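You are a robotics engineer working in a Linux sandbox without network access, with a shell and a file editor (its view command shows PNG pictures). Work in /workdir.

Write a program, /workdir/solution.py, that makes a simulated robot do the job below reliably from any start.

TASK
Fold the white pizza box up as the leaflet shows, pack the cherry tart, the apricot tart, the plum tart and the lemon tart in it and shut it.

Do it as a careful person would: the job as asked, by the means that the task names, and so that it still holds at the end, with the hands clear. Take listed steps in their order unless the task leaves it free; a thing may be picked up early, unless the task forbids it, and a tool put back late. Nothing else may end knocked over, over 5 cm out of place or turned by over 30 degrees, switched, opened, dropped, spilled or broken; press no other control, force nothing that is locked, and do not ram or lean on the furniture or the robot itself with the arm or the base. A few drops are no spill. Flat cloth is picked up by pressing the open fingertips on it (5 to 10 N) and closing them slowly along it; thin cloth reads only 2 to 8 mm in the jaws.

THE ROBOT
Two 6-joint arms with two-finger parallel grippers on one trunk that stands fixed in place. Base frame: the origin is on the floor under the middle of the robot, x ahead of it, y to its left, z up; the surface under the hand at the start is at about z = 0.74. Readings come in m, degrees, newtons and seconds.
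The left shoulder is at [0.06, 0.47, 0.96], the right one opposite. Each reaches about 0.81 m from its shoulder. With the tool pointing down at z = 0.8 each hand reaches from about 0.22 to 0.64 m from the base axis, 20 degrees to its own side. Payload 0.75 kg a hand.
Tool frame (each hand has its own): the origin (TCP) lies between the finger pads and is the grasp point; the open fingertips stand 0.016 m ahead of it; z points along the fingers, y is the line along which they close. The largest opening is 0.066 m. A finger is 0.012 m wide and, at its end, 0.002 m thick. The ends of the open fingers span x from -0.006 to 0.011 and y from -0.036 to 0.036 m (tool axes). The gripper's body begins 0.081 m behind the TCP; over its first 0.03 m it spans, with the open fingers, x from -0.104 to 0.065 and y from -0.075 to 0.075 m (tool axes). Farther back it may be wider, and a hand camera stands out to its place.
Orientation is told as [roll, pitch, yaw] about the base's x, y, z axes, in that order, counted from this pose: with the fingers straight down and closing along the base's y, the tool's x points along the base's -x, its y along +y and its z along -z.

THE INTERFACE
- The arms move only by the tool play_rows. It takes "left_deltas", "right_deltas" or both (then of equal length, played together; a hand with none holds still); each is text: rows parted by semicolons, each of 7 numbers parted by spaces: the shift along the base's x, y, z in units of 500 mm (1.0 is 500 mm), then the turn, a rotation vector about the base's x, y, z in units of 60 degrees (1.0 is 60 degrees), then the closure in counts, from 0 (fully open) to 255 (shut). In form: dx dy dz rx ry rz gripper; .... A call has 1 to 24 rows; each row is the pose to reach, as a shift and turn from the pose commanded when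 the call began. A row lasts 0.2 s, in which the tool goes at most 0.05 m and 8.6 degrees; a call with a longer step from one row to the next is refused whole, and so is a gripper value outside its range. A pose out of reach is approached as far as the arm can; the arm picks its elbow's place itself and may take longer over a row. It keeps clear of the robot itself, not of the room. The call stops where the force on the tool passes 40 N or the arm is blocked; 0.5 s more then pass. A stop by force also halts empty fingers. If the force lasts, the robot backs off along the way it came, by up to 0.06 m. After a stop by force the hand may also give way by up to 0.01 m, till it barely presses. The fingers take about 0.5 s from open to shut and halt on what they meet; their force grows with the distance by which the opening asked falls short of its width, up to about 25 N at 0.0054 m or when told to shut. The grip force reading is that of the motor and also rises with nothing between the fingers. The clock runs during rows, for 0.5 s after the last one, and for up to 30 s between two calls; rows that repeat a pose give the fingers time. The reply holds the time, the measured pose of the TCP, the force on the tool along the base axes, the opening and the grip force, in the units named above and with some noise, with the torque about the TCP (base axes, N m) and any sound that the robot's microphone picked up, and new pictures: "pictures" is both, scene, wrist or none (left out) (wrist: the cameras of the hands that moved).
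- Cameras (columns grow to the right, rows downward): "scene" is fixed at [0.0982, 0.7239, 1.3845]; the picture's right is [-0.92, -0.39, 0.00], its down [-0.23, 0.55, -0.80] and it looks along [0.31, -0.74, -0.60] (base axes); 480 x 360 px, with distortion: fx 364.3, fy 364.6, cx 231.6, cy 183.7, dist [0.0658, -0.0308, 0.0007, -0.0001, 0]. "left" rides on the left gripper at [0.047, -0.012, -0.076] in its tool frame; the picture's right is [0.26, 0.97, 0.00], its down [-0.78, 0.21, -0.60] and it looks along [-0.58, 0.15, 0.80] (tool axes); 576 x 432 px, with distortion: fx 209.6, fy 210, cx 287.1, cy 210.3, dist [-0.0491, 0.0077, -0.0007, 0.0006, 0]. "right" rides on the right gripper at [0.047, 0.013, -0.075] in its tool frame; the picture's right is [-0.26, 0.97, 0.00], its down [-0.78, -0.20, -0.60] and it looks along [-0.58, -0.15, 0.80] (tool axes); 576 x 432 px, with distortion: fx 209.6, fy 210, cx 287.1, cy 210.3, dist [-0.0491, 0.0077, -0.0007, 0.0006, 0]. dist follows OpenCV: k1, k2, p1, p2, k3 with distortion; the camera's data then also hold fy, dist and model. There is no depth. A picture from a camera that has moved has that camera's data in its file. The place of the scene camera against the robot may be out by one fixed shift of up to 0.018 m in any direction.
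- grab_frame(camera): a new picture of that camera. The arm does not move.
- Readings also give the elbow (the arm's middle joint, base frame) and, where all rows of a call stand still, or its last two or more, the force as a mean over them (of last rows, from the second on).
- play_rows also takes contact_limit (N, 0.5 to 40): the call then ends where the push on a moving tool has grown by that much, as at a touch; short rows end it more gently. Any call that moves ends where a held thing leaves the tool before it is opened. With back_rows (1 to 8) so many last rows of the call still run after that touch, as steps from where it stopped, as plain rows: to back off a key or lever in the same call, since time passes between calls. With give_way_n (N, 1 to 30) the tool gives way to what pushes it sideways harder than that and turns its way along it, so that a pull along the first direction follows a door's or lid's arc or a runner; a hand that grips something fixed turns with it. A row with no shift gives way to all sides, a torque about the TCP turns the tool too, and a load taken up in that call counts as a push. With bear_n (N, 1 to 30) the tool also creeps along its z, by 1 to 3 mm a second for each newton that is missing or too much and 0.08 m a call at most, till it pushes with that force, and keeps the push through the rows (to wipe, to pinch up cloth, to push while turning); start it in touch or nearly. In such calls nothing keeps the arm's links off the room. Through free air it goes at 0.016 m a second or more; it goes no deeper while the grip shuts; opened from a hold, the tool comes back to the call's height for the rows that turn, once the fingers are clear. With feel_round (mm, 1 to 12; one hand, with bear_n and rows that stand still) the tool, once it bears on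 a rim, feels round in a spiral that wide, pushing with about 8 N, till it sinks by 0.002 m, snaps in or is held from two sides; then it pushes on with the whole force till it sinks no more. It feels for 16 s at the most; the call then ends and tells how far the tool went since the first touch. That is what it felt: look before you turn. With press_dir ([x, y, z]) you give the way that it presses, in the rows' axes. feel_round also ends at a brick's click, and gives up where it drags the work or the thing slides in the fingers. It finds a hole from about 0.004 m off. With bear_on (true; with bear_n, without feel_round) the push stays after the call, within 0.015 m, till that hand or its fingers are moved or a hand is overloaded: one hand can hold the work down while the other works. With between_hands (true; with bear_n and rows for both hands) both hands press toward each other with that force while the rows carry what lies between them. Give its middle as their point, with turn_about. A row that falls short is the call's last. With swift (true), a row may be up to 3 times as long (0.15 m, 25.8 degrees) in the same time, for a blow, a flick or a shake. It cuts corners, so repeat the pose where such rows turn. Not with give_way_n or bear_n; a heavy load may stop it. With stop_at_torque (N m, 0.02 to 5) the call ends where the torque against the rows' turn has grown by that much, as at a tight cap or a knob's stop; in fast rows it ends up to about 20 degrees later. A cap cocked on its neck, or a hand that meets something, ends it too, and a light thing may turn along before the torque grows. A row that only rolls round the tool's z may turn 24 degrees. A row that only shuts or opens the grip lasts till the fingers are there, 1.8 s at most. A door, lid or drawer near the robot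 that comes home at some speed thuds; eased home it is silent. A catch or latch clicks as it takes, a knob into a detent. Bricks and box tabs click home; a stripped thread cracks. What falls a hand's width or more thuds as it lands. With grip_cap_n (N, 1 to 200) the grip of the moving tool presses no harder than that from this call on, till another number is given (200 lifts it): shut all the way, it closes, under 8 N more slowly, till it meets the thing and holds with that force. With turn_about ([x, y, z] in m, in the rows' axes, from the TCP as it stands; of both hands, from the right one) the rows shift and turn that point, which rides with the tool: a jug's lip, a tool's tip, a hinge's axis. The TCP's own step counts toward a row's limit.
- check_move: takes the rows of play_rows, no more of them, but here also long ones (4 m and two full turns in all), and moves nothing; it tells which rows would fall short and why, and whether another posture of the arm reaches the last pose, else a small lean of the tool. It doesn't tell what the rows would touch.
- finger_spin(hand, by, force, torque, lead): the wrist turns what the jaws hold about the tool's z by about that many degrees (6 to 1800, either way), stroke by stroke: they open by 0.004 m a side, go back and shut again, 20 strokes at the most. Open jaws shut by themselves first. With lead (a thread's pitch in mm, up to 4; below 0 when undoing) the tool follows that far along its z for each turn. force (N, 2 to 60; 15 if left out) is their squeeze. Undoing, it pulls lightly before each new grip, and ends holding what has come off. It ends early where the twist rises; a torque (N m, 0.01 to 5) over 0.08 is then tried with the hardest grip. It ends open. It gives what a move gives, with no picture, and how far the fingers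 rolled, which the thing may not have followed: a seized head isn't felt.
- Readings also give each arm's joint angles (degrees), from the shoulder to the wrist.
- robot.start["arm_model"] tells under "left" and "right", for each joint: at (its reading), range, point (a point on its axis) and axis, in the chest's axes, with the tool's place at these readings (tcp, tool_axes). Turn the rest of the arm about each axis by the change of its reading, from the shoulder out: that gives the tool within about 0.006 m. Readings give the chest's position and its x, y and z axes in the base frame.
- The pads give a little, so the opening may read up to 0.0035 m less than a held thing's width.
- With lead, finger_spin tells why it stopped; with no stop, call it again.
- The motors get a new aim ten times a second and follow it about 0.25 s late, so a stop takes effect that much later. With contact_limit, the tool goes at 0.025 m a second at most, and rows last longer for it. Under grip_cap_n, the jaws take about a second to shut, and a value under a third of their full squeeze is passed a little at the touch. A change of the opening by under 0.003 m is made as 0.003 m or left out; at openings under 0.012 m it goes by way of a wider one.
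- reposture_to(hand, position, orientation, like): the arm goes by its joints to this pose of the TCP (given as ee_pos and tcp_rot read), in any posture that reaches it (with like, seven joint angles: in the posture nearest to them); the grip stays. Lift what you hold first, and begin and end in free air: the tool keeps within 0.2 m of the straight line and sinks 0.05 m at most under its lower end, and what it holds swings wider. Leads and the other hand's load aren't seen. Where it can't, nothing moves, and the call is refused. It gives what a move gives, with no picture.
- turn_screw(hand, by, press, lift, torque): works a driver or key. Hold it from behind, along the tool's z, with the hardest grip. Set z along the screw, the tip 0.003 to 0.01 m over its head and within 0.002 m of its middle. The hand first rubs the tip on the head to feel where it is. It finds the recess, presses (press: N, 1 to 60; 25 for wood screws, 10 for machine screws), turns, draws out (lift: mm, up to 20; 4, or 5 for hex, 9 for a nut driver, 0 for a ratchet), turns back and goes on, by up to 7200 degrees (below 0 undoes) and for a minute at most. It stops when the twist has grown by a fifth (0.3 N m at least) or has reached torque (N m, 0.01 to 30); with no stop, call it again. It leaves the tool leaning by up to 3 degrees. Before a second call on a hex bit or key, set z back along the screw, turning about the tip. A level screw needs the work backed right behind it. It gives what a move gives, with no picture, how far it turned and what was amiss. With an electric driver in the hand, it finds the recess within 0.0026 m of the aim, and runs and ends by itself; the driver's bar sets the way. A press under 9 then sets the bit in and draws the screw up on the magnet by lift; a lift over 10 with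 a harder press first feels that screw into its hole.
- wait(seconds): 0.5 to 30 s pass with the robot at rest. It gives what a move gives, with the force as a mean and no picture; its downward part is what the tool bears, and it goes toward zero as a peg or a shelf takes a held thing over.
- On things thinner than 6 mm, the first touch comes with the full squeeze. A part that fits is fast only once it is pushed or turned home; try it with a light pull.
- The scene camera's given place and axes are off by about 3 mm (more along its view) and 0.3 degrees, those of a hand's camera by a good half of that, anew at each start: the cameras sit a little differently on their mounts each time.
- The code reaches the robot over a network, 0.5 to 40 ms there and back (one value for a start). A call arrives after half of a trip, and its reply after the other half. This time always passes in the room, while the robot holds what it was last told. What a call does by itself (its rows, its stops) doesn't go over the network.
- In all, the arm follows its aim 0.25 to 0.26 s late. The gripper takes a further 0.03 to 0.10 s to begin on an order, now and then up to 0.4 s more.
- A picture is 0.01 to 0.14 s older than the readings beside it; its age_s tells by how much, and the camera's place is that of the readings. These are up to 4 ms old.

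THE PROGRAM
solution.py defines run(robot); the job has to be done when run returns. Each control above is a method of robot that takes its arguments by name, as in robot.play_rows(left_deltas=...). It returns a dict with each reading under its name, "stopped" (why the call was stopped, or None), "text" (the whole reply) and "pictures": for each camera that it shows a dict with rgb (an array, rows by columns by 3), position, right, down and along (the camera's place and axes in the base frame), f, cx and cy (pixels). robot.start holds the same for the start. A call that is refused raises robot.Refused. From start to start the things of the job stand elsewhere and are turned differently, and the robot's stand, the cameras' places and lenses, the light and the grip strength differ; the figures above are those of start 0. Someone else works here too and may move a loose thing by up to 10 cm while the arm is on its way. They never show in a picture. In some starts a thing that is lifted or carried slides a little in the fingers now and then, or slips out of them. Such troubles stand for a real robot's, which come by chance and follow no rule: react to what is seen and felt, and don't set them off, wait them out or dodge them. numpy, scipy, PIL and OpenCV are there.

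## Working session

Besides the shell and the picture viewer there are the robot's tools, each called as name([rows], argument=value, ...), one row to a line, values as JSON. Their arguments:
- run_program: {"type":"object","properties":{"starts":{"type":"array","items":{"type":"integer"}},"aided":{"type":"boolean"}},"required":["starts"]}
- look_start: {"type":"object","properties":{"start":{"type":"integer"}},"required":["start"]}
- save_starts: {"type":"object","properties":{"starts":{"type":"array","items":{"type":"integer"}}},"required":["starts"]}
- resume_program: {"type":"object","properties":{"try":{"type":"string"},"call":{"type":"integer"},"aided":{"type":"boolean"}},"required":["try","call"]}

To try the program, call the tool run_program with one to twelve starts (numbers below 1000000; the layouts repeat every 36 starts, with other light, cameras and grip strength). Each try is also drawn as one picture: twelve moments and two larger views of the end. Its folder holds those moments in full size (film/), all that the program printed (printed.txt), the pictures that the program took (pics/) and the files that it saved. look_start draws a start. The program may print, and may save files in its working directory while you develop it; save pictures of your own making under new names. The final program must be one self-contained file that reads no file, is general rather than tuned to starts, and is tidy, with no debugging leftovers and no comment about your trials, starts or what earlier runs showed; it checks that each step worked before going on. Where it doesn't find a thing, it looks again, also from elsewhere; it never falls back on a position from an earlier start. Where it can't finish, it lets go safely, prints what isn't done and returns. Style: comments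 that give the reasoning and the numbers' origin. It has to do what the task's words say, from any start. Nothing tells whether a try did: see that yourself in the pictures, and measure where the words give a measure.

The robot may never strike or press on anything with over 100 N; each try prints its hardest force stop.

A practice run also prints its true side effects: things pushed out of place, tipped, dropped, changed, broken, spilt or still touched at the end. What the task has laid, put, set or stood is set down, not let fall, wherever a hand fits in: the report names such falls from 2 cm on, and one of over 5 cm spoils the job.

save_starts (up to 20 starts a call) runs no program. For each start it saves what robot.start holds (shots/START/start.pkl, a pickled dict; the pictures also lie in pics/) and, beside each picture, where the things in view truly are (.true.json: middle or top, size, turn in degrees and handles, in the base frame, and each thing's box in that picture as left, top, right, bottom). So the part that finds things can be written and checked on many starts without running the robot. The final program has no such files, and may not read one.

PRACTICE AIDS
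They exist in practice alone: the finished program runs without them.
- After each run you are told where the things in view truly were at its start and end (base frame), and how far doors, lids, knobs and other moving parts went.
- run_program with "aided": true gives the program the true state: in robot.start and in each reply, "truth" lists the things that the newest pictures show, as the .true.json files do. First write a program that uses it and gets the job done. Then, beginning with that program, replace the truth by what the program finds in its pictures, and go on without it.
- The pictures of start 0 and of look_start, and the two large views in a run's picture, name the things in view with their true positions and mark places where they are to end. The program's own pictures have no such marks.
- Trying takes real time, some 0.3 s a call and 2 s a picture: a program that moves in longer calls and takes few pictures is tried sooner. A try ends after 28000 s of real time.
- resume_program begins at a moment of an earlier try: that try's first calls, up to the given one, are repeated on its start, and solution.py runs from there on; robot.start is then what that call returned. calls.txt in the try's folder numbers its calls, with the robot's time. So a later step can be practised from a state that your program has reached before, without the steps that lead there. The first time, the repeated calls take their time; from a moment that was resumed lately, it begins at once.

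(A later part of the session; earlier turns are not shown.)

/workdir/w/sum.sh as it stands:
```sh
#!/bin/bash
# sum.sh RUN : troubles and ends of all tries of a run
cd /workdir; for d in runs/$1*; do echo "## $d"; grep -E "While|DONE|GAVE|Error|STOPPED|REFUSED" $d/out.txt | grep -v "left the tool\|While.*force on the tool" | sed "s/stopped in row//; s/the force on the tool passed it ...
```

run_program(starts=[16,19,20,21,24,28,30,31,32,33,34], aided=true)

```text
start 16: the program ran to its end; ended at 1201 s after 686 calls; force stops 0; side effects: none; picture: runs/117_start16/film.png
truly, at the start (base frame, m): white pizza box middle [0.331, -0.021, 0.741], turned 5.0 degrees; cherry tart middle [0.284, 0.434, 0.751], turned 54.0 degrees; white pizza box inside top [0.331, -0.019, 0.743], turned 5.0 degrees; apricot tart middle [0.412, -0.323, 0.751], turned 23.0 degrees; plum tart middle [0.503, 0.345, 0.751], turned 16.0 degrees; lemon tart middle [0.311, -0.349, 0.751], turned 172.0 degrees; white pizza box right lid wing middle [0.416, 0.227, 0.741], turned to 0.0 degrees (shut 90.0, open 0.0); white pizza box lid middle [0.311, 0.214, 0.741], turned to 0.0 degrees (shut 90.0, open 0.0); white pizza box right back ear middle [0.436, 0.109, 0.741], turned to 0.0 degrees (shut 90.0, open 0.0); white pizza box back wall middle [0.321, 0.099, 0.741], turned to -0.0 degrees (shut 90.0, open 0.0); white pizza box lid flap middle [0.301, 0.325, 0.741], turned to 0.0 degrees (shut 90.0, open 0.0); white pizza box left lid wing middle [0.205, 0.208, 0.741], turned to 0.0 degrees (shut 90.0, open 0.0); white pizza box front wall middle [0.342, -0.141, 0.741], turned to -0.0 degrees (shut 90.0, open 0.0); white pizza box wall top middle [0.344, -0.169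, 0.741], turned to -0.0 degrees (shut 90.0, open 0.0); white pizza box left back ear middle [0.206, 0.089, 0.741], turned to 0.0 degrees (shut 90.0, open 0.0); white pizza box right side middle [0.447, -0.011, 0.741], turned to 0.0 degrees (shut 90.0, open 0.0)
truly, at the end (base frame, m): white pizza box inside top [0.411, -0.048, 0.743], turned -4.0 degrees; white pizza box wall top middle [0.404, -0.143, 0.79], turned to 86.0 degrees (shut 90.0, open 0.0); white pizza box front wall middle [0.404, -0.146, 0.766], turned to 89.4 degrees (shut 90.0, open 0.0); white pizza box inner wall middle [0.404, -0.139, 0.766], turned to 93.2 degrees (shut 90.0, open 0.0)
truly, parts that move: white pizza box right lid wing turns from 90 (shut) to 0 (open) degrees: 0 at the start, 0 to 158.8 on the way, 87.6 at the end; white pizza box lid turns from 90 (shut) to 0 (open) degrees: 0 at the start, -1.4 to 94.5 on the way, 94.5 at the end; white pizza box right back ear turns from 90 (shut) to 0 (open) degrees: 0 at the start, -8.4 to 168.4 on the way, 89.4 at the end; white pizza box back wall turns from 90 (shut) to 0 (open) degrees: -0 at the start, -0.5 to 90.5 on the way, 87.5 at the end; white pizza box lid flap turns from 90 (shut) to 0 (open) degrees: 0 at the start, 0 to 102.6 on the way, 85.2 at the end; white pizza box left lid wing turns from 90 (shut) to 0 (open) degrees: 0 at the start, 0 to 161.2 on the way, 87.9 at the end; white pizza box front wall turns from 90 (shut) to 0 (open) degrees: -0 at the start, -0.2 to 90.9 on the way, 89.4 at the end; white pizza box wall top turns from 90 (shut) to 0 (open) degrees: -0 at the start, -0 to 106.7 on the way, 86 at the end

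start 19: the program ran to its end; ended at 1273 s after 739 calls; force stops 1, the hardest at 40 N; side effects: none; picture: runs/117_start19/film.png
truly, at the start (base frame, m): white pizza box middle [0.434, -0.038, 0.741], turned -7.0 degrees; cherry tart middle [0.334, 0.377, 0.751], turned -48.0 degrees; white pizza box inside top [0.434, -0.036, 0.743], turned -7.0 degrees; apricot tart middle [0.408, -0.364, 0.751], turned -104.0 degrees; plum tart middle [0.538, 0.384, 0.751], turned -39.0 degrees; lemon tart middle [0.49, -0.32, 0.751], turned 179.0 degrees; white pizza box left lid wing middle [0.359, 0.213, 0.741], turned to 0.0 degrees (shut 90.0, open 0.0); white pizza box inner wall middle [0.412, -0.212, 0.741], turned to 0.0 degrees (shut 90.0, open 0.0); white pizza box wall top middle [0.416, -0.185, 0.741], turned to -0.0 degrees (shut 90.0, open 0.0); white pizza box lid middle [0.464, 0.196, 0.741], turned to 0.0 degrees (shut 90.0, open 0.0); white pizza box front wall middle [0.419, -0.158, 0.741], turned to -0.0 degrees (shut 90.0, open 0.0); white pizza box left back ear middle [0.335, 0.096, 0.741], turned to 0.0 degrees (shut 90.0, open 0.0); white pizza box back wall middle [0.449, 0.082, 0.741], turned to -0.0 degrees (shut 90.0, open 0.0); white pizza box right front ear middle [0.534, -0.174, 0.741], turned to -0.0 degrees (shut 90.0, open 0.0); white pizza box left front ear middle [0.304, -0.145, 0.741], turned to -0.0 degrees (shut 90.0, open 0.0); white pizza box lid flap middle [0.477, 0.307, 0.741], turned to 0.0 degrees (shut 90.0, open 0.0)
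truly, at the end (base frame, m): white pizza box inside top [0.415, -0.047, 0.743], turned -3.0 degrees; white pizza box wall top middle [0.41, -0.142, 0.79], turned to 89.0 degrees (shut 90.0, open 0.0); white pizza box front wall middle [0.41, -0.146, 0.766], turned to 89.4 degrees (shut 90.0, open 0.0); white pizza box inner wall middle [0.411, -0.139, 0.766], turned to 90.1 degrees (shut 90.0, open 0.0)
truly, parts that move: white pizza box left lid wing turns from 90 (shut) to 0 (open) degrees: 0 at the start, 0 to 159.6 on the way, 87.8 at the end; white pizza box inner wall turns from 90 (shut) to 0 (open) degrees: 0 at the start, 0 to 101.9 on the way, 90.1 at the end; white pizza box wall top turns from 90 (shut) to 0 (open) degrees: -0 at the start, -0.5 to 107.7 on the way, 89 at the end; white pizza box lid turns from 90 (shut) to 0 (open) degrees: 0 at the start, -1.3 to 93.7 on the way, 93.7 at the end; white pizza box front wall turns from 90 (shut) to 0 (open) degrees: -0 at the start, -0.2 to 89.7 on the way, 89.4 at the end; white pizza box left back ear turns from 90 (shut) to 0 (open) degrees: 0 at the start, -7.3 to 163.6 on the way, 91 at the end; white pizza box back wall turns from 90 (shut) to 0 (open) degrees: -0 at the start, -0.8 to 90.5 on the way, 88.4 at the end; white pizza box right front ear turns from 90 (shut) to 0 (open) degrees: -0 at the start, -7.1 to 147.1 on the way, 89.6 at the end

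start 20: the program ran to its end; ended at 1242 s after 719 calls; force stops 0; side effects: none; picture: runs/117_start20/film.png
truly, at the start (base frame, m): white pizza box middle [0.375, 0.028, 0.741], turned 32.0 degrees; cherry tart middle [0.385, 0.393, 0.751], turned -178.0 degrees; white pizza box inside top [0.374, 0.029, 0.743], turned 32.0 degrees; apricot tart middle [0.443, -0.255, 0.751], turned -21.0 degrees; plum tart middle [0.433, 0.31, 0.751], turned -84.0 degrees; lemon tart middle [0.274, -0.356, 0.751], turned -7.0 degrees; white pizza box right back ear middle [0.409, 0.191, 0.741], turned to 0.0 degrees (shut 90.0, open 0.0); white pizza box left front ear middle [0.341, -0.137, 0.741], turned to -0.0 degrees (shut 90.0, open 0.0); white pizza box right lid wing middle [0.338, 0.287, 0.741], turned to 0.0 degrees (shut 90.0, open 0.0); white pizza box back wall middle [0.311, 0.13, 0.741], turned to -0.0 degrees (shut 90.0, open 0.0); white pizza box lid middle [0.25, 0.228, 0.741], turned to -0.0 degrees (shut 90.0, open 0.0); white pizza box left side middle [0.276, -0.033, 0.741], turned to 0.0 degrees (shut 90.0, open 0.0); white pizza box front wall middle [0.438, -0.075, 0.741], turned to -0.0 degrees (shut 90.0, open 0.0); white pizza box wall top middle [0.453, -0.098, 0.741], turned to -0.0 degrees (shut 90.0, open 0.0); white pizza box inner wall middle [0.467, -0.121, 0.741], turned to 0.0 degrees (shut 90.0, open 0.0); white pizza box right side middle [0.473, 0.089, 0.741], turned to 0.0 degrees (shut 90.0, open 0.0)
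truly, at the end (base frame, m): white pizza box inside top [0.422, -0.038, 0.743], turned -2.0 degrees; white pizza box wall top middle [0.42, -0.133, 0.79], turned to 85.0 degrees (shut 90.0, open 0.0); white pizza box front wall middle [0.419, -0.137, 0.766], turned to 89.4 degrees (shut 90.0, open 0.0); white pizza box inner wall middle [0.42, -0.13, 0.766], turned to 94.2 degrees (shut 90.0, open 0.0); white pizza box back wall middle [0.425, 0.058, 0.766], turned to 87.5 degrees (shut 90.0, open 0.0)
truly, parts that move: white pizza box right back ear turns from 90 (shut) to 0 (open) degrees: 0 at the start, -7.4 to 169 on the way, 89.5 at the end; white pizza box left front ear turns from 90 (shut) to 0 (open) degrees: -0 at the start, -8 to 144.4 on the way, 89.6 at the end; white pizza box right lid wing turns from 90 (shut) to 0 (open) degrees: 0 at the start, 0 to 161.8 on the way, 88.8 at the end; white pizza box back wall turns from 90 (shut) to 0 (open) degrees: -0 at the start, -0.4 to 90.5 on the way, 87.5 at the end; white pizza box lid turns from 90 (shut) to 0 (open) degrees: -0 at the start, -1.4 to 94.6 on the way, 94.6 at the end; white pizza box left side turns from 90 (shut) to 0 (open) degrees: 0 at the start, 0 to 140.7 on the way, 89.6 at the end; white pizza box front wall turns from 90 (shut) to 0 (open) degrees: -0 at the start, -0.2 to 91.4 on the way, 89.4 at the end; white pizza box wall top turns from 90 (shut) to 0 (open) degrees: -0 at the start, -0.9 to 109.9 on the way, 85 at the end

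start 21: the program ran to its end; ended at 1177 s after 684 calls; force stops 0; side effects: none; picture: runs/117_start21/film.png
truly, at the start (base frame, m): white pizza box middle [0.434, -0.171, 0.741], turned 23.0 degrees; cherry tart middle [0.39, 0.402, 0.751], turned -170.0 degrees; white pizza box inside top [0.433, -0.169, 0.743], turned 23.0 degrees; apricot tart middle [0.405, -0.471, 0.751], turned 91.0 degrees; plum tart middle [0.326, 0.291, 0.751], turned -99.0 degrees; lemon tart middle [0.582, -0.445, 0.751], turned 114.0 degrees; white pizza box lid middle [0.341, 0.046, 0.741], turned to -0.0 degrees (shut 90.0, open 0.0); white pizza box left front ear middle [0.376, -0.329, 0.741], turned to -0.0 degrees (shut 90.0, open 0.0); white pizza box back wall middle [0.387, -0.06, 0.741], turned to -0.0 degrees (shut 90.0, open 0.0); white pizza box right lid wing middle [0.437, 0.091, 0.741], turned to 0.0 degrees (shut 90.0, open 0.0); white pizza box inner wall middle [0.503, -0.332, 0.741], turned to 0.0 degrees (shut 90.0, open 0.0); white pizza box left lid wing middle [0.243, 0.008, 0.741], turned to 0.0 degrees (shut 90.0, open 0.0); white pizza box wall top middle [0.492, -0.307, 0.741], turned to -0.0 degrees (shut 90.0, open 0.0); white pizza box front wall middle [0.481, -0.282, 0.741], turned to -0.0 degrees (shut 90.0, open 0.0); white pizza box lid flap middle [0.298, 0.149, 0.741], turned to 0.0 degrees (shut 90.0, open 0.0); white pizza box right back ear middle [0.493, -0.015, 0.741], turned to 0.0 degrees (shut 90.0, open 0.0)
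truly, at the end (base frame, m): white pizza box inside top [0.404, -0.046, 0.743], turned -6.0 degrees; white pizza box wall top middle [0.393, -0.14, 0.79], turned to 84.9 degrees (shut 90.0, open 0.0); white pizza box front wall middle [0.393, -0.144, 0.766], turned to 89.5 degrees (shut 90.0, open 0.0); white pizza box inner wall middle [0.394, -0.137, 0.766], turned to 94.8 degrees (shut 90.0, open 0.0)
truly, parts that move: white pizza box lid turns from 90 (shut) to 0 (open) degrees: -0 at the start, -1.4 to 93.9 on the way, 93.9 at the end; white pizza box left front ear turns from 90 (shut) to 0 (open) degrees: -0 at the start, -9.1 to 146.7 on the way, 89.6 at the end; white pizza box back wall turns from 90 (shut) to 0 (open) degrees: -0 at the start, -0.7 to 90.5 on the way, 87.8 at the end; white pizza box right lid wing turns from 90 (shut) to 0 (open) degrees: 0 at the start, 0 to 160.7 on the way, 87.8 at the end; white pizza box inner wall turns from 90 (shut) to 0 (open) degrees: 0 at the start, 0 to 108.9 on the way, 94.8 at the end; white pizza box left lid wing turns from 90 (shut) to 0 (open) degrees: 0 at the start, 0 to 156.9 on the way, 87.8 at the end; white pizza box wall top turns from 90 (shut) to 0 (open) degrees: -0 at the start, -0.4 to 107.1 on the way, 84.9 at the end; white pizza box front wall turns from 90 (shut) to 0 (open) degrees: -0 at the start, -0.2 to 92.9 on the way, 89.5 at the end

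start 24: the program ran to its end; ended at 1372 s after 807 calls; force stops 0; side effects: none; picture: runs/117_start24/film.png
truly, at the start (base frame, m): white pizza box middle [0.386, -0.046, 0.741], turned 18.0 degrees; cherry tart middle [0.398, 0.374, 0.751], turned -65.0 degrees; white pizza box inside top [0.386, -0.045, 0.743], turned 18.0 degrees; apricot tart middle [0.41, -0.424, 0.751], turned 125.0 degrees; plum tart middle [0.551, 0.295, 0.751], turned -167.0 degrees; lemon tart middle [0.609, -0.405, 0.751], turned -50.0 degrees; white pizza box left front ear middle [0.316, -0.199, 0.741], turned to -0.0 degrees (shut 90.0, open 0.0); white pizza box left side middle [0.277, -0.083, 0.741], turned to 0.0 degrees (shut 90.0, open 0.0); white pizza box front wall middle [0.425, -0.161, 0.741], turned to -0.0 degrees (shut 90.0, open 0.0); white pizza box left back ear middle [0.239, 0.031, 0.741], turned to 0.0 degrees (shut 90.0, open 0.0); white pizza box wall top middle [0.433, -0.187, 0.741], turned to -0.0 degrees (shut 90.0, open 0.0); white pizza box left lid wing middle [0.21, 0.147, 0.741], turned to 0.0 degrees (shut 90.0, open 0.0); white pizza box back wall middle [0.348, 0.068, 0.741], turned to -0.0 degrees (shut 90.0, open 0.0); white pizza box lid middle [0.311, 0.178, 0.741], turned to 0.0 degrees (shut 90.0, open 0.0); white pizza box inner wall middle [0.442, -0.212, 0.741], turned to 0.0 degrees (shut 90.0, open 0.0); white pizza box right lid wing middle [0.411, 0.214, 0.741], turned to 0.0 degrees (shut 90.0, open 0.0)
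truly, at the end (base frame, m): white pizza box inside top [0.412, -0.041, 0.743], turned -4.0 degrees; white pizza box wall top middle [0.405, -0.136, 0.79], turned to 81.8 degrees (shut 90.0, open 0.0); white pizza box front wall middle [0.405, -0.139, 0.766], turned to 89.5 degrees (shut 90.0, open 0.0); white pizza box inner wall middle [0.405, -0.132, 0.767], turned to 97.3 degrees (shut 90.0, open 0.0)
truly, parts that move: white pizza box left front ear turns from 90 (shut) to 0 (open) degrees: -0 at the start, -8.1 to 148.1 on the way, 89.6 at the end; white pizza box left side turns from 90 (shut) to 0 (open) degrees: 0 at the start, 0 to 141 on the way, 89.5 at the end; white pizza box front wall turns from 90 (shut) to 0 (open) degrees: -0 at the start, -0.2 to 90 on the way, 89.5 at the end; white pizza box left back ear turns from 90 (shut) to 0 (open) degrees: 0 at the start, -8.2 to 167.3 on the way, 89.4 at the end; white pizza box wall top turns from 90 (shut) to 0 (open) degrees: -0 at the start, -0.4 to 107.7 on the way, 81.8 at the end; white pizza box left lid wing turns from 90 (shut) to 0 (open) degrees: 0 at the start, 0 to 161.5 on the way, 88.2 at the end; white pizza box back wall turns from 90 (shut) to 0 (open) degrees: -0 at the start, -0.3 to 90.5 on the way, 87.8 at the end; white pizza box lid turns from 90 (shut) to 0 (open) degrees: 0 at the start, -1.5 to 94.3 on the way, 94.3 at the end

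start 28: the program ran to its end; ended at 1250 s after 733 calls; force stops 0; side effects: none; picture: runs/117_start28/film.png
truly, at the start (base frame, m): white pizza box middle [0.423, -0.06, 0.741], turned -10.0 degrees; cherry tart middle [0.495, 0.477, 0.751], turned -35.0 degrees; white pizza box inside top [0.423, -0.058, 0.743], turned -10.0 degrees; apricot tart middle [0.376, -0.367, 0.751], turned -86.0 degrees; plum tart middle [0.335, 0.419, 0.751], turned 63.0 degrees; lemon tart middle [0.631, -0.32, 0.751], turned 42.0 degrees; white pizza box left front ear middle [0.287, -0.159, 0.741], turned to -0.0 degrees (shut 90.0, open 0.0); white pizza box front wall middle [0.401, -0.179, 0.741], turned to -0.0 degrees (shut 90.0, open 0.0); white pizza box left side middle [0.309, -0.039, 0.741], turned to 0.0 degrees (shut 90.0, open 0.0); white pizza box wall top middle [0.397, -0.206, 0.741], turned to -0.0 degrees (shut 90.0, open 0.0); white pizza box inner wall middle [0.392, -0.232, 0.741], turned to 0.0 degrees (shut 90.0, open 0.0); white pizza box left back ear middle [0.331, 0.079, 0.741], turned to 0.0 degrees (shut 90.0, open 0.0); white pizza box left lid wing middle [0.362, 0.195, 0.741], turned to 0.0 degrees (shut 90.0, open 0.0); white pizza box right front ear middle [0.515, -0.201, 0.741], turned to -0.0 degrees (shut 90.0, open 0.0); white pizza box back wall middle [0.445, 0.059, 0.741], turned to -0.0 degrees (shut 90.0, open 0.0); white pizza box right side middle [0.537, -0.08, 0.741], turned to 0.0 degrees (shut 90.0, open 0.0)
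truly, at the end (base frame, m): white pizza box inside top [0.404, -0.037, 0.743], turned -5.0 degrees; white pizza box wall top middle [0.396, -0.132, 0.79], turned to 84.7 degrees (shut 90.0, open 0.0); white pizza box front wall middle [0.396, -0.135, 0.766], turned to 89.5 degrees (shut 90.0, open 0.0); white pizza box inner wall middle [0.397, -0.128, 0.767], turned to 95.6 degrees (shut 90.0, open 0.0)
truly, parts that move: white pizza box left front ear turns from 90 (shut) to 0 (open) degrees: -0 at the start, -9.4 to 149.6 on the way, 89.6 at the end; white pizza box front wall turns from 90 (shut) to 0 (open) degrees: -0 at the start, -0.2 to 90.7 on the way, 89.5 at the end; white pizza box left side turns from 90 (shut) to 0 (open) degrees: 0 at the start, 0 to 141.7 on the way, 89.5 at the end; white pizza box wall top turns from 90 (shut) to 0 (open) degrees: -0 at the start, -0.1 to 106.6 on the way, 84.7 at the end; white pizza box inner wall turns from 90 (shut) to 0 (open) degrees: 0 at the start, -0.1 to 108.4 on the way, 95.6 at the end; white pizza box left back ear turns from 90 (shut) to 0 (open) degrees: 0 at the start, -9.5 to 164.7 on the way, 89.4 at the end; white pizza box left lid wing turns from 90 (shut) to 0 (open) degrees: 0 at the start, 0 to 160.9 on the way, 87.8 at the end; white pizza box right front ear turns from 90 (shut) to 0 (open) degrees: -0 at the start, -8.1 to 148.8 on the way, 89.6 at the end

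start 30: the program ran to its end; ended at 1307 s after 750 calls; force stops 0; side effects: none; picture: runs/117_start30/film.png
truly, at the start (base frame, m): white pizza box middle [0.328, 0.085, 0.741], turned -9.0 degrees; cherry tart middle [0.336, 0.513, 0.751], turned 115.0 degrees; white pizza box inside top [0.328, 0.087, 0.743], turned -9.0 degrees; apricot tart middle [0.286, -0.371, 0.751], turned 92.0 degrees; plum tart middle [0.502, 0.521, 0.751], turned -134.0 degrees; lemon tart middle [0.355, -0.232, 0.751], turned -160.0 degrees; white pizza box right lid wing middle [0.469, 0.305, 0.741], turned to 0.0 degrees (shut 90.0, open 0.0); white pizza box lid middle [0.364, 0.318, 0.741], turned to 0.0 degrees (shut 90.0, open 0.0); white pizza box lid flap middle [0.381, 0.428, 0.741], turned to 0.0 degrees (shut 90.0, open 0.0); white pizza box wall top middle [0.305, -0.062, 0.741], turned to -0.0 degrees (shut 90.0, open 0.0); white pizza box inner wall middle [0.301, -0.088, 0.741], turned to 0.0 degrees (shut 90.0, open 0.0); white pizza box front wall middle [0.309, -0.034, 0.741], turned to -0.0 degrees (shut 90.0, open 0.0); white pizza box right back ear middle [0.46, 0.186, 0.741], turned to 0.0 degrees (shut 90.0, open 0.0); white pizza box back wall middle [0.346, 0.204, 0.741], turned to -0.0 degrees (shut 90.0, open 0.0); white pizza box left front ear middle [0.195, -0.018, 0.741], turned to -0.0 degrees (shut 90.0, open 0.0); white pizza box left lid wing middle [0.26, 0.338, 0.741], turned to 0.0 degrees (shut 90.0, open 0.0)
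truly, at the end (base frame, m): white pizza box inside top [0.428, -0.043, 0.743], turned -2.0 degrees; white pizza box wall top middle [0.425, -0.138, 0.79], turned to 85.2 degrees (shut 90.0, open 0.0); white pizza box front wall middle [0.424, -0.141, 0.766], turned to 89.4 degrees (shut 90.0, open 0.0); white pizza box inner wall middle [0.425, -0.134, 0.766], turned to 93.9 degrees (shut 90.0, open 0.0)
truly, parts that move: white pizza box right lid wing turns from 90 (shut) to 0 (open) degrees: 0 at the start, 0 to 163.7 on the way, 88.6 at the end; white pizza box lid turns from 90 (shut) to 0 (open) degrees: 0 at the start, -1.2 to 94.3 on the way, 94.3 at the end; white pizza box lid flap turns from 90 (shut) to 0 (open) degrees: 0 at the start, 0 to 102.1 on the way, 85.4 at the end; white pizza box wall top turns from 90 (shut) to 0 (open) degrees: -0 at the start, -0.3 to 107.7 on the way, 85.2 at the end; white pizza box inner wall turns from 90 (shut) to 0 (open) degrees: 0 at the start, 0 to 108.9 on the way, 93.9 at the end; white pizza box front wall turns from 90 (shut) to 0 (open) degrees: -0 at the start, -0.2 to 89.9 on the way, 89.4 at the end; white pizza box right back ear turns from 90 (shut) to 0 (open) degrees: 0 at the start, -7 to 169.1 on the way, 89.1 at the end; white pizza box back wall turns from 90 (shut) to 0 (open) degrees: -0 at the start, -0.3 to 90.5 on the way, 87.7 at the end

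start 31: the program ran to its end; ended at 1188 s after 689 calls; force stops 0; side effects: none; picture: runs/117_start31/film.png
truly, at the start (base frame, m): white pizza box middle [0.427, -0.055, 0.741], turned 18.0 degrees; cherry tart middle [0.532, 0.363, 0.751], turned -45.0 degrees; white pizza box inside top [0.426, -0.053, 0.743], turned 18.0 degrees; apricot tart middle [0.287, -0.313, 0.751], turned -149.0 degrees; plum tart middle [0.314, 0.398, 0.751], turned 106.0 degrees; lemon tart middle [0.531, -0.364, 0.751], turned -101.0 degrees; white pizza box left side middle [0.317, -0.09, 0.741], turned to 0.0 degrees (shut 90.0, open 0.0); white pizza box left front ear middle [0.354, -0.207, 0.741], turned to -0.0 degrees (shut 90.0, open 0.0); white pizza box front wall middle [0.463, -0.17, 0.741], turned to -0.0 degrees (shut 90.0, open 0.0); white pizza box wall top middle [0.472, -0.196, 0.741], turned to -0.0 degrees (shut 90.0, open 0.0); white pizza box left back ear middle [0.28, 0.025, 0.741], turned to 0.0 degrees (shut 90.0, open 0.0); white pizza box inner wall middle [0.48, -0.222, 0.741], turned to 0.0 degrees (shut 90.0, open 0.0); white pizza box left lid wing middle [0.253, 0.141, 0.741], turned to 0.0 degrees (shut 90.0, open 0.0); white pizza box back wall middle [0.39, 0.06, 0.741], turned to -0.0 degrees (shut 90.0, open 0.0); white pizza box lid middle [0.355, 0.17, 0.741], turned to 0.0 degrees (shut 90.0, open 0.0); white pizza box right side middle [0.537, -0.02, 0.741], turned to 0.0 degrees (shut 90.0, open 0.0)
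truly, at the end (base frame, m): white pizza box inside top [0.414, -0.047, 0.743], turned -5.0 degrees; white pizza box wall top middle [0.405, -0.142, 0.79], turned to 83.2 degrees (shut 90.0, open 0.0); white pizza box front wall middle [0.405, -0.146, 0.766], turned to 89.4 degrees (shut 90.0, open 0.0); white pizza box inner wall middle [0.406, -0.138, 0.767], turned to 95.9 degrees (shut 90.0, open 0.0)
truly, parts that move: white pizza box left side turns from 90 (shut) to 0 (open) degrees: 0 at the start, 0 to 140.4 on the way, 89.5 at the end; white pizza box left front ear turns from 90 (shut) to 0 (open) degrees: -0 at the start, -7.6 to 149.6 on the way, 89.6 at the end; white pizza box front wall turns from 90 (shut) to 0 (open) degrees: -0 at the start, -0.2 to 90.6 on the way, 89.4 at the end; white pizza box wall top turns from 90 (shut) to 0 (open) degrees: -0 at the start, -0.2 to 106.3 on the way, 83.2 at the end; white pizza box left back ear turns from 90 (shut) to 0 (open) degrees: 0 at the start, -7.7 to 164.8 on the way, 89.4 at the end; white pizza box inner wall turns from 90 (shut) to 0 (open) degrees: 0 at the start, 0 to 108.6 on the way, 95.9 at the end; white pizza box left lid wing turns from 90 (shut) to 0 (open) degrees: 0 at the start, 0 to 160.9 on the way, 87.8 at the end; white pizza box back wall turns from 90 (shut) to 0 (open) degrees: -0 at the start, -0.5 to 90.5 on the way, 87.5 at the end

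start 32: the program ran to its end; ended at 1471 s after 925 calls; force stops 1, the hardest at 40 N; side effects: none; picture: runs/117_start32/film.png
truly, at the start (base frame, m): white pizza box middle [0.403, -0.036, 0.741], turned -20.0 degrees; cherry tart middle [0.568, 0.392, 0.751], turned 41.0 degrees; white pizza box inside top [0.404, -0.034, 0.743], turned -20.0 degrees; apricot tart middle [0.264, -0.334, 0.751], turned 112.0 degrees; plum tart middle [0.363, 0.357, 0.751], turned 31.0 degrees; lemon tart middle [0.376, -0.42, 0.751], turned -8.0 degrees; white pizza box right front ear middle [0.469, -0.191, 0.741], turned to -0.0 degrees (shut 90.0, open 0.0); white pizza box inner wall middle [0.342, -0.2, 0.741], turned to 0.0 degrees (shut 90.0, open 0.0); white pizza box wall top middle [0.352, -0.175, 0.741], turned to -0.0 degrees (shut 90.0, open 0.0); white pizza box front wall middle [0.361, -0.149, 0.741], turned to -0.0 degrees (shut 90.0, open 0.0); white pizza box right side middle [0.512, -0.076, 0.741], turned to 0.0 degrees (shut 90.0, open 0.0); white pizza box left front ear middle [0.252, -0.11, 0.741], turned to -0.0 degrees (shut 90.0, open 0.0); white pizza box left back ear middle [0.337, 0.117, 0.741], turned to 0.0 degrees (shut 90.0, open 0.0); white pizza box left side middle [0.295, 0.004, 0.741], turned to 0.0 degrees (shut 90.0, open 0.0); white pizza box back wall middle [0.445, 0.077, 0.741], turned to -0.0 degrees (shut 90.0, open 0.0); white pizza box left lid wing middle [0.387, 0.225, 0.741], turned to 0.0 degrees (shut 90.0, open 0.0)
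truly, at the end (base frame, m): white pizza box inside top [0.416, -0.04, 0.743], turned -3.0 degrees; white pizza box wall top middle [0.411, -0.135, 0.79], turned to 85.2 degrees (shut 90.0, open 0.0); white pizza box front wall middle [0.411, -0.138, 0.766], turned to 89.4 degrees (shut 90.0, open 0.0); white pizza box inner wall middle [0.411, -0.131, 0.766], turned to 93.9 degrees (shut 90.0, open 0.0)
truly, parts that move: white pizza box right front ear turns from 90 (shut) to 0 (open) degrees: -0 at the start, -8.1 to 145.3 on the way, 89.6 at the end; white pizza box inner wall turns from 90 (shut) to 0 (open) degrees: 0 at the start, 0 to 109.5 on the way, 93.9 at the end; white pizza box wall top turns from 90 (shut) to 0 (open) degrees: -0 at the start, -0.3 to 106.3 on the way, 85.2 at the end; white pizza box front wall turns from 90 (shut) to 0 (open) degrees: -0 at the start, -0.2 to 90.3 on the way, 89.4 at the end; white pizza box right side turns from 90 (shut) to 0 (open) degrees: 0 at the start, 0 to 141 on the way, 89.5 at the end; white pizza box left front ear turns from 90 (shut) to 0 (open) degrees: -0 at the start, -8.2 to 149.3 on the way, 89.6 at the end; white pizza box left back ear turns from 90 (shut) to 0 (open) degrees: 0 at the start, -8.3 to 164.8 on the way, 89.6 at the end; white pizza box left side turns from 90 (shut) to 0 (open) degrees: 0 at the start, 0 to 141 on the way, 89.5 at the end

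start 33: the program ran to its end; ended at 1249 s after 720 calls; force stops 0; side effects: none; picture: runs/117_start33/film.png
truly, at the start (base frame, m): white pizza box middle [0.399, 0.07, 0.741], turned -14.0 degrees; cherry tart middle [0.388, 0.512, 0.751], turned 152.0 degrees; white pizza box inside top [0.399, 0.072, 0.743], turned -14.0 degrees; apricot tart middle [0.458, -0.259, 0.751], turned 113.0 degrees; plum tart middle [0.555, 0.505, 0.751], turned 92.0 degrees; lemon tart middle [0.596, -0.236, 0.751], turned -19.0 degrees; white pizza box lid middle [0.454, 0.3, 0.741], turned to 0.0 degrees (shut 90.0, open 0.0); white pizza box wall top middle [0.364, -0.074, 0.741], turned to -0.0 degrees (shut 90.0, open 0.0); white pizza box front wall middle [0.37, -0.047, 0.741], turned to -0.0 degrees (shut 90.0, open 0.0); white pizza box inner wall middle [0.357, -0.1, 0.741], turned to 0.0 degrees (shut 90.0, open 0.0); white pizza box left lid wing middle [0.352, 0.328, 0.741], turned to 0.0 degrees (shut 90.0, open 0.0); white pizza box back wall middle [0.427, 0.188, 0.741], turned to -0.0 degrees (shut 90.0, open 0.0); white pizza box left front ear middle [0.257, -0.021, 0.741], turned to -0.0 degrees (shut 90.0, open 0.0); white pizza box right lid wing middle [0.558, 0.278, 0.741], turned to 0.0 degrees (shut 90.0, open 0.0); white pizza box lid flap middle [0.48, 0.408, 0.741], turned to 0.0 degrees (shut 90.0, open 0.0); white pizza box left back ear middle [0.315, 0.214, 0.741], turned to 0.0 degrees (shut 90.0, open 0.0)
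truly, at the end (base frame, m): white pizza box inside top [0.418, -0.041, 0.743], turned -6.0 degrees; white pizza box wall top middle [0.408, -0.136, 0.79], turned to 84.5 degrees (shut 90.0, open 0.0); white pizza box front wall middle [0.407, -0.139, 0.766], turned to 89.4 degrees (shut 90.0, open 0.0); white pizza box inner wall middle [0.408, -0.132, 0.767], turned to 94.6 degrees (shut 90.0, open 0.0)
truly, parts that move: white pizza box lid turns from 90 (shut) to 0 (open) degrees: 0 at the start, -1.4 to 94.5 on the way, 94.4 at the end; white pizza box wall top turns from 90 (shut) to 0 (open) degrees: -0 at the start, -0.5 to 108.4 on the way, 84.5 at the end; white pizza box front wall turns from 90 (shut) to 0 (open) degrees: -0 at the start, -0.2 to 91.1 on the way, 89.4 at the end; white pizza box inner wall turns from 90 (shut) to 0 (open) degrees: 0 at the start, 0 to 109.2 on the way, 94.6 at the end; white pizza box left lid wing turns from 90 (shut) to 0 (open) degrees: 0 at the start, 0 to 161.9 on the way, 90.2 at the end; white pizza box back wall turns from 90 (shut) to 0 (open) degrees: -0 at the start, -0.9 to 90.5 on the way, 87.6 at the end; white pizza box left front ear turns from 90 (shut) to 0 (open) degrees: -0 at the start, -7.4 to 150 on the way, 89.6 at the end; white pizza box right lid wing turns from 90 (shut) to 0 (open) degrees: 0 at the start, 0 to 163.4 on the way, 88.4 at the end

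start 34: the program ran to its end; ended at 1356 s after 803 calls; force stops 1, the hardest at 40 N; side effects: none; picture: runs/117_start34/film.png
truly, at the start (base frame, m): white pizza box middle [0.396, -0.008, 0.741], turned 27.0 degrees; cherry tart middle [0.436, 0.47, 0.751], turned -63.0 degrees; white pizza box inside top [0.395, -0.007, 0.743], turned 27.0 degrees; apricot tart middle [0.326, -0.285, 0.751], turned -58.0 degrees; plum tart middle [0.508, 0.316, 0.751], turned -179.0 degrees; lemon tart middle [0.471, -0.334, 0.751], turned 26.0 degrees; white pizza box right lid wing middle [0.38, 0.253, 0.741], turned to 0.0 degrees (shut 90.0, open 0.0); white pizza box lid middle [0.288, 0.202, 0.741], turned to 0.0 degrees (shut 90.0, open 0.0); white pizza box right back ear middle [0.443, 0.151, 0.741], turned to 0.0 degrees (shut 90.0, open 0.0); white pizza box back wall middle [0.341, 0.099, 0.741], turned to -0.0 degrees (shut 90.0, open 0.0); white pizza box lid flap middle [0.237, 0.3, 0.741], turned to 0.0 degrees (shut 90.0, open 0.0); white pizza box left front ear middle [0.349, -0.17, 0.741], turned to -0.0 degrees (shut 90.0, open 0.0); white pizza box left side middle [0.293, -0.061, 0.741], turned to 0.0 degrees (shut 90.0, open 0.0); white pizza box left lid wing middle [0.192, 0.156, 0.741], turned to 0.0 degrees (shut 90.0, open 0.0); white pizza box front wall middle [0.451, -0.116, 0.741], turned to -0.0 degrees (shut 90.0, open 0.0); white pizza box wall top middle [0.464, -0.14, 0.741], turned to -0.0 degrees (shut 90.0, open 0.0)
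truly, at the end (base frame, m): white pizza box inside top [0.422, -0.039, 0.743], turned -3.0 degrees; white pizza box wall top middle [0.418, -0.134, 0.79], turned to 83.7 degrees (shut 90.0, open 0.0); white pizza box front wall middle [0.418, -0.138, 0.766], turned to 89.4 degrees (shut 90.0, open 0.0); white pizza box inner wall middle [0.418, -0.131, 0.767], turned to 95.4 degrees (shut 90.0, open 0.0)
truly, parts that move: white pizza box right lid wing turns from 90 (shut) to 0 (open) degrees: 0 at the start, 0 to 160.8 on the way, 87.3 at the end; white pizza box lid turns from 90 (shut) to 0 (open) degrees: 0 at the start, -1.4 to 94.3 on the way, 94.3 at the end; white pizza box right back ear turns from 90 (shut) to 0 (open) degrees: 0 at the start, -8.2 to 168.7 on the way, 89.4 at the end; white pizza box back wall turns from 90 (shut) to 0 (open) degrees: -0 at the start, -0.5 to 90.5 on the way, 87.6 at the end; white pizza box lid flap turns from 90 (shut) to 0 (open) degrees: 0 at the start, 0 to 103.1 on the way, 85.5 at the end; white pizza box left front ear turns from 90 (shut) to 0 (open) degrees: -0 at the start, -8.2 to 148.9 on the way, 89.6 at the end; white pizza box left side turns from 90 (shut) to 0 (open) degrees: 0 at the start, 0 to 140.8 on the way, 89.5 at the end; white pizza box left lid wing turns from 90 (shut) to 0 (open) degrees: 0 at the start, 0 to 158 on the way, 87.8 at the end
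```

```bash
cd /workdir && rm -rf src_ok117 && cp -r src src_ok117 && w/sum.sh 117 | cut -c1-150; grep -c "lid_is_down" runs/117*/out.txt; grep -h "lid_is_down" runs/117*/out.txt | sed 's/box.*err//; s/be-.*//' | cut -c1-110
```

```text
## runs/117_start16
      1 DONE 682 pics 142 real 679 {'front': 89, 'top': 86, 'inner': 93, 'back': 88, 'lid': 94, 'flap': 85, 
## runs/117_start19
      1 452 STOPPED ['set_to', 'bite']  5 (left hand): F 40 N 
      1 While folding the lid's flap: the box is not where it was.
      1 DONE 735 pics 159 real 732 {'front': 89, 'top': 89, 'inner': 90, 'back': 88, 'lid': 94, 'flap': 86, 
## runs/117_start20
      1 DONE 715 pics 152 real 704 {'front': 89, 'top': 85, 'inner': 94, 'back': 88, 'lid': 95, 'flap': 85, 
## runs/117_start21
      1 While packing the lemon tart: the lemon tart is not in the fingers.
      1 DONE 680 pics 147 real 689 {'front': 90, 'top': 85, 'inner': 95, 'back': 88, 'lid': 94, 'flap': 85, 
## runs/117_start24
      2 While folding the lid's wings: the box has slid from its station.
      1 DONE 803 pics 175 real 762 {'front': 90, 'top': 82, 'inner': 97, 'back': 88, 'lid': 94, 'flap': 86, 
## runs/117_start28
      1 While raising the sides: the box has slid from its station.
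      1 While folding the lid's wings: the box has slid from its station.
      1 DONE 729 pics 161 real 715 {'front': 90, 'top': 85, 'inner': 96, 'back': 88, 'lid': 94, 'flap': 84, 
## runs/117_start30
      1 While placing the blank: the apricot tart has been moved.
      1 DONE 746 pics 157 real 753 {'front': 89, 'top': 85, 'inner': 94, 'back': 88, 'lid': 94, 'flap': 85, 
## runs/117_start31
      1 DONE 685 pics 140 real 674 {'front': 89, 'top': 83, 'inner': 96, 'back': 88, 'lid': 94, 'flap': 86, 
## runs/117_start32
      1 While folding the lid's wings: the box has slid from its station.
      1 While bending the wing+: the wing+ is not between the fingers.
      7 While folding the lid's wings: the box has slid from its station.
      1 663 STOPPED ['set_to', 'fold_over']  6 (left hand): F 40 N 
      1 While packing the plum tart: the plum tart has been moved.
      1 DONE 921 pics 213 real 817 {'front': 89, 'top': 85, 'inner': 94, 'back': 88, 'lid': 94, 'flap': 86, 
## runs/117_start33
      1 While raising the sides: the box has slid from its station.
      1 DONE 716 pics 154 real 720 {'front': 89, 'top': 84, 'inner': 95, 'back': 88, 'lid': 94, 'flap': 85, 
## runs/117_start34
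      1 While raising the sides: the box has slid from its station.
      1 542 STOPPED ['set_to', 'fold_over']  5 (left hand): F 40 N 
      1 While packing the lemon tart: the lemon tart has been moved.
      1 DONE 799 pics 173 real 780 {'front': 89, 'top': 84, 'inner': 95, 'back': 88, 'lid': 94, 'flap': 86, 
runs/117_start16/out.txt:2
runs/117_start19/out.txt:2
runs/117_start20/out.txt:2
runs/117_start21/out.txt:2
runs/117_start24/out.txt:2
runs/117_start28/out.txt:2
runs/117_start30/out.txt:3
runs/117_start31/out.txt:3
runs/117_start32/out.txt:3
runs/117_start33/out.txt:2
runs/117_start34/out.txt:3
674   lid_is_down/observe slr q0.94  2.7 0.9 -0.0 lid=89.9~1(91.2) flap=60.0~18(88.1) play 0.11
682   lid_is_down/observe slr q0.93  2.6 0.0 -0.2 lid=91.0~1(94.5) flap=32.0~4(?85.2) 
727   lid_is_down/observe slr q0.93  -4.1 0.8 0.8 top=83.9~0(89.0) inner=95.5~0(90.1) lid=89.9~1(93.4) flap=43
735   lid_is_down/observe slr q0.96  -5.3 0.3 0.7 top=83.9~0(89.0) inner=95.5~0(90.1) lid=91.2~0(93.7) flap=41
707   lid_is_down/observe slr q0.91  -7.9 0.6 0.1 lid=88.2~1(94.6) flap=33.9~4(85.0) play 0.10
715   lid_is_down/observe slr q0.91  -7.1 0.2 -0.1 lid=89.7~1(94.6) flap=32.0~4(?85.0) play 0.24
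672   lid_is_down/observe slr q0.93  -1.0 5.9 0.1 lid=90.1~1(93.2) flap=43.9~3(86.6) play 0.19
680   lid_is_down/observe slr q0.96  -0.9 5.4 0.1 lid=91.3~0(93.9) flap=37.4~3(?85.2) play 0.24
795   lid_is_down/observe slr q0.91  2.2 -3.1 -0.7 lid=89.3~1(94.2) flap=25.6~4(85.5) play 0.07
803   lid_is_down/observe slr q0.90  2.0 -3.2 -0.8 lid=88.2~1(94.3) flap=60.0~18(?85.5) 
721   lid_is_down/observe slr q0.93  -2.8 -2.3 0.4 lid=89.8~1(94.1) flap=32.1~4(85.6) play 0.15
729   lid_is_down/observe slr q0.94  -2.1 -2.7 0.2 lid=91.7~1(94.3) flap=32.2~4(?84.1) 
722   lid_is_down/observe slr q0.96  -5.8 -1.5 0.2 lid=68.0~2(69.7) flap=60.0~18(44.4) play 0.10
738   lid_is_down/observe slr q0.88  -8.4 -1.1 -0.1 lid=86.6~1(94.0) flap=36.0~4(85.7) play 0.15
746   lid_is_down/observe slr q0.90  -8.5 -1.3 -0.3 lid=90.9~1(94.3) flap=32.0~4(?85.4) 
661   lid_is_down/observe slr q0.99  -4.7 -2.3 0.2 lid=68.2~2(67.3) flap=60.0~18(56.6) play 0.16
677   lid_is_down/observe slr q0.94  -6.9 -1.1 -0.2 lid=90.5~1(92.9) flap=60.0~18(86.7) 
685   lid_is_down/observe slr q0.93  -7.0 -1.8 -0.3 lid=91.2~1(94.2) flap=34.0~4(85.6) 
897   lid_is_down/observe slr q0.93  -1.5 1.0 -0.1 lid=80.0~1(81.3) flap=58.2~4(87.6) play 0.14
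913   lid_is_down/observe slr q0.93  -2.9 1.4 0.5 lid=90.0~1(91.8) flap=60.0~18(87.6) play 0.10
921   lid_is_down/observe slr q0.94  -2.6 0.6 0.4 lid=91.8~1(94.1) flap=32.3~4(85.6) 
708   lid_is_down/observe slr q0.92  0.9 -2.7 0.1 lid=89.8~1(94.4) flap=36.0~4(85.4) play 0.10
716   lid_is_down/observe slr q0.92  0.4 -3.6 -0.1 lid=90.7~1(94.4) flap=33.9~4(?85.3) 
775   lid_is_down/observe slr q0.96  -5.0 -2.6 0.1 lid=68.4~2(68.3) flap=60.0~18(56.0) play 0.15
791   lid_is_down/observe slr q0.92  -5.5 -1.9 0.2 lid=89.7~1(93.2) flap=34.1~4(86.4) play 0.17
799   lid_is_down/observe slr q0.92  -4.0 -2.5 0.1 lid=91.5~1(94.3) flap=32.1~4(?85.5) 
```

```bash
cd /workdir && awk '/STEP 8/,/STEP 10/' runs/117_start32/out.txt | sed 's/be[-+]=[^ ]* //g; s/play.*//; s/<module>.//' | cut -c1-130 | head -120
```

```text
== STEP 8 folding the lid's wings call 343 t573 real 358 level 0.0 1.8 
348   drag/observe lr q0.95 box 414 -53 -5.7 err -3.5 0.5 0.3 
355   drag/observe slr q0.92 box 410 -43 -3.5 err -3.6 0.2 0.5 
361   measure/observe ll q1.00 box 411 -43 -3.5 err -2.7 -0.3 0.5 
377   measure/observe ll q0.01 box 411 -41 -3.4 err 18.2 -2.5 0.6 wing+=24.3~14(10.2) 
377   measure/observe ll q1.00 box 390 -39 -3.4 err -3.2 -0.2 0.6 wing+=9.2~1(10.2) 
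393   measure/observe ll q0.99 box 385 -39 -2.8 err -2.7 -1.0 0.2 wing+=30.7~1(31.6) 
While folding the lid's wings: the box has slid from its station.
404   find_box_again slr q0.97 box 384 -39 -2.7 err -3.9 -1.0 0.3 
404   find_box_again slr q0.97 box 384 -38 -2.7 err -3.8 -0.4 0.3 
409   drag/observe lr q0.97 box 385 -38 -2.8 err -3.1 -0.0 0.2 
416   drag/observe slr q0.93 box 398 -37 -1.5 err -2.8 0.6 0.5 
422   measure/observe ll q1.00 box 399 -37 -1.7 err -2.5 1.2 0.3 
While bending the wing+: the wing+ is not between the fingers.
435   measure/observe ll q0.99 box 395 -38 0.1 err -2.0 1.8 0.1 wing+=31.7~1(32.1) 
447   measure/observe ll q0.98 box 392 -38 0.3 err -1.7 1.0 0.3 wing+=68.6~0(68.6) 
457   measure/observe ll q0.97 box 396 -37 0.3 err -1.4 0.5 0.3 wing+=77.8~0(77.8) 
468   measure/observe ll q0.98 box 393 -38 1.1 err -1.5 0.2 0.1 wing+=84.2~0(84.3) 
479   measure/observe ll q0.96 box 392 -40 1.3 err -0.8 0.1 0.3 wing+=88.7~0(89.2) 
== STEP 9 folding the lid's wings call 480 t793 real 479 level -0.6 1.8 
485   measure/observe ll q0.98 box 392 -40 1.4 err -1.3 0.0 0.4 
While folding the lid's wings: the box has slid from its station.
496   find_box_again slr q0.98 box 391 -40 1.4 err -2.5 0.2 0.4 
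496   find_box_again slr q0.97 box 392 -39 1.5 err -0.9 1.1 0.5 
502   measure/observe ll q0.97 box 391 -41 1.4 err -1.6 -0.7 0.4 
While folding the lid's wings: the box has slid from its station.
513   find_box_again slr q0.98 box 391 -40 1.4 err -2.4 -0.1 0.4 
513   find_box_again slr q0.97 box 392 -39 1.5 err -0.9 0.9 0.5 
519   measure/observe ll q0.99 box 392 -40 1.3 err -1.4 -0.4 0.3 
While folding the lid's wings: the box has slid from its station.
530   find_box_again slr q0.98 box 391 -40 1.4 err -2.4 -0.1 0.4 
530   find_box_again slr q0.98 box 391 -40 1.4 err -2.3 0.1 0.4 
536   measure/observe ll q0.98 box 391 -40 1.2 err -2.3 -0.1 0.2 
While folding the lid's wings: the box has slid from its station.
547   find_box_again slr q0.98 box 391 -40 1.5 err -2.3 -0.2 0.5 
547   find_box_again slr q0.97 box 392 -39 1.5 err -1.0 0.6 0.5 
553   measure/observe ll q0.99 box 391 -41 1.2 err -1.7 -0.6 0.2 
While folding the lid's wings: the box has slid from its station.
564   find_box_again slr q0.98 box 391 -40 1.5 err -2.3 -0.2 0.5 
564   find_box_again slr q0.98 box 392 -40 1.5 err -1.0 0.3 0.5 
570   measure/observe ll q0.99 box 391 -41 1.2 err -1.7 -0.6 0.2 
While folding the lid's wings: the box has slid from its station.
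581   find_box_again slr q0.98 box 391 -40 1.4 err -2.3 -0.3 0.4 
581   find_box_again slr q0.98 box 392 -40 1.5 err -1.1 0.2 0.5 
587   measure/observe ll q0.98 box 392 -41 1.3 err -1.1 -1.1 0.3 
While folding the lid's wings: the box has slid from its station.
598   find_box_again slr q0.98 box 391 -40 1.4 err -2.2 -0.4 0.4 
598   find_box_again slr q0.98 box 392 -40 1.5 err -1.2 0.3 0.5 
604   measure/observe ll q0.99 box 392 -40 1.1 err -0.7 -0.5 0.1 
620   measure/observe ll q0.99 box 395 -43 0.7 err -1.5 -0.3 -0.3 wing-=21.8~1(23.6) 
636   measure/observe ll q0.97 box 398 -45 0.7 err -1.1 0.3 -0.3 wing-=37.5~1(37.3) 
648   measure/observe ll q0.95 box 398 -44 0.5 err -1.6 -0.0 0.5 wing-=68.9~0(68.4) 
658   measure/observe ll q0.99 box 399 -44 0.4 err -1.3 0.2 0.4 wing-=78.5~0(77.9) 
663 STOPPED ['set_to', 'fold_over'] stopped in row 6 (left hand): the force on the tool passed its limit at 40 N (the readings are
While bending the wing-: stopped in row 6 (left hand): the force on the tool passed its limit at 40 N (the readings are from after
671   measure/observe ll q0.99 box 403 -48 -0.4 err -2.9 -0.5 -0.4 wing-=88.0~0(87.8) 
== STEP 10 folding the lid's flap call 672 t1058 real 615 level 0.4 1.8 
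```

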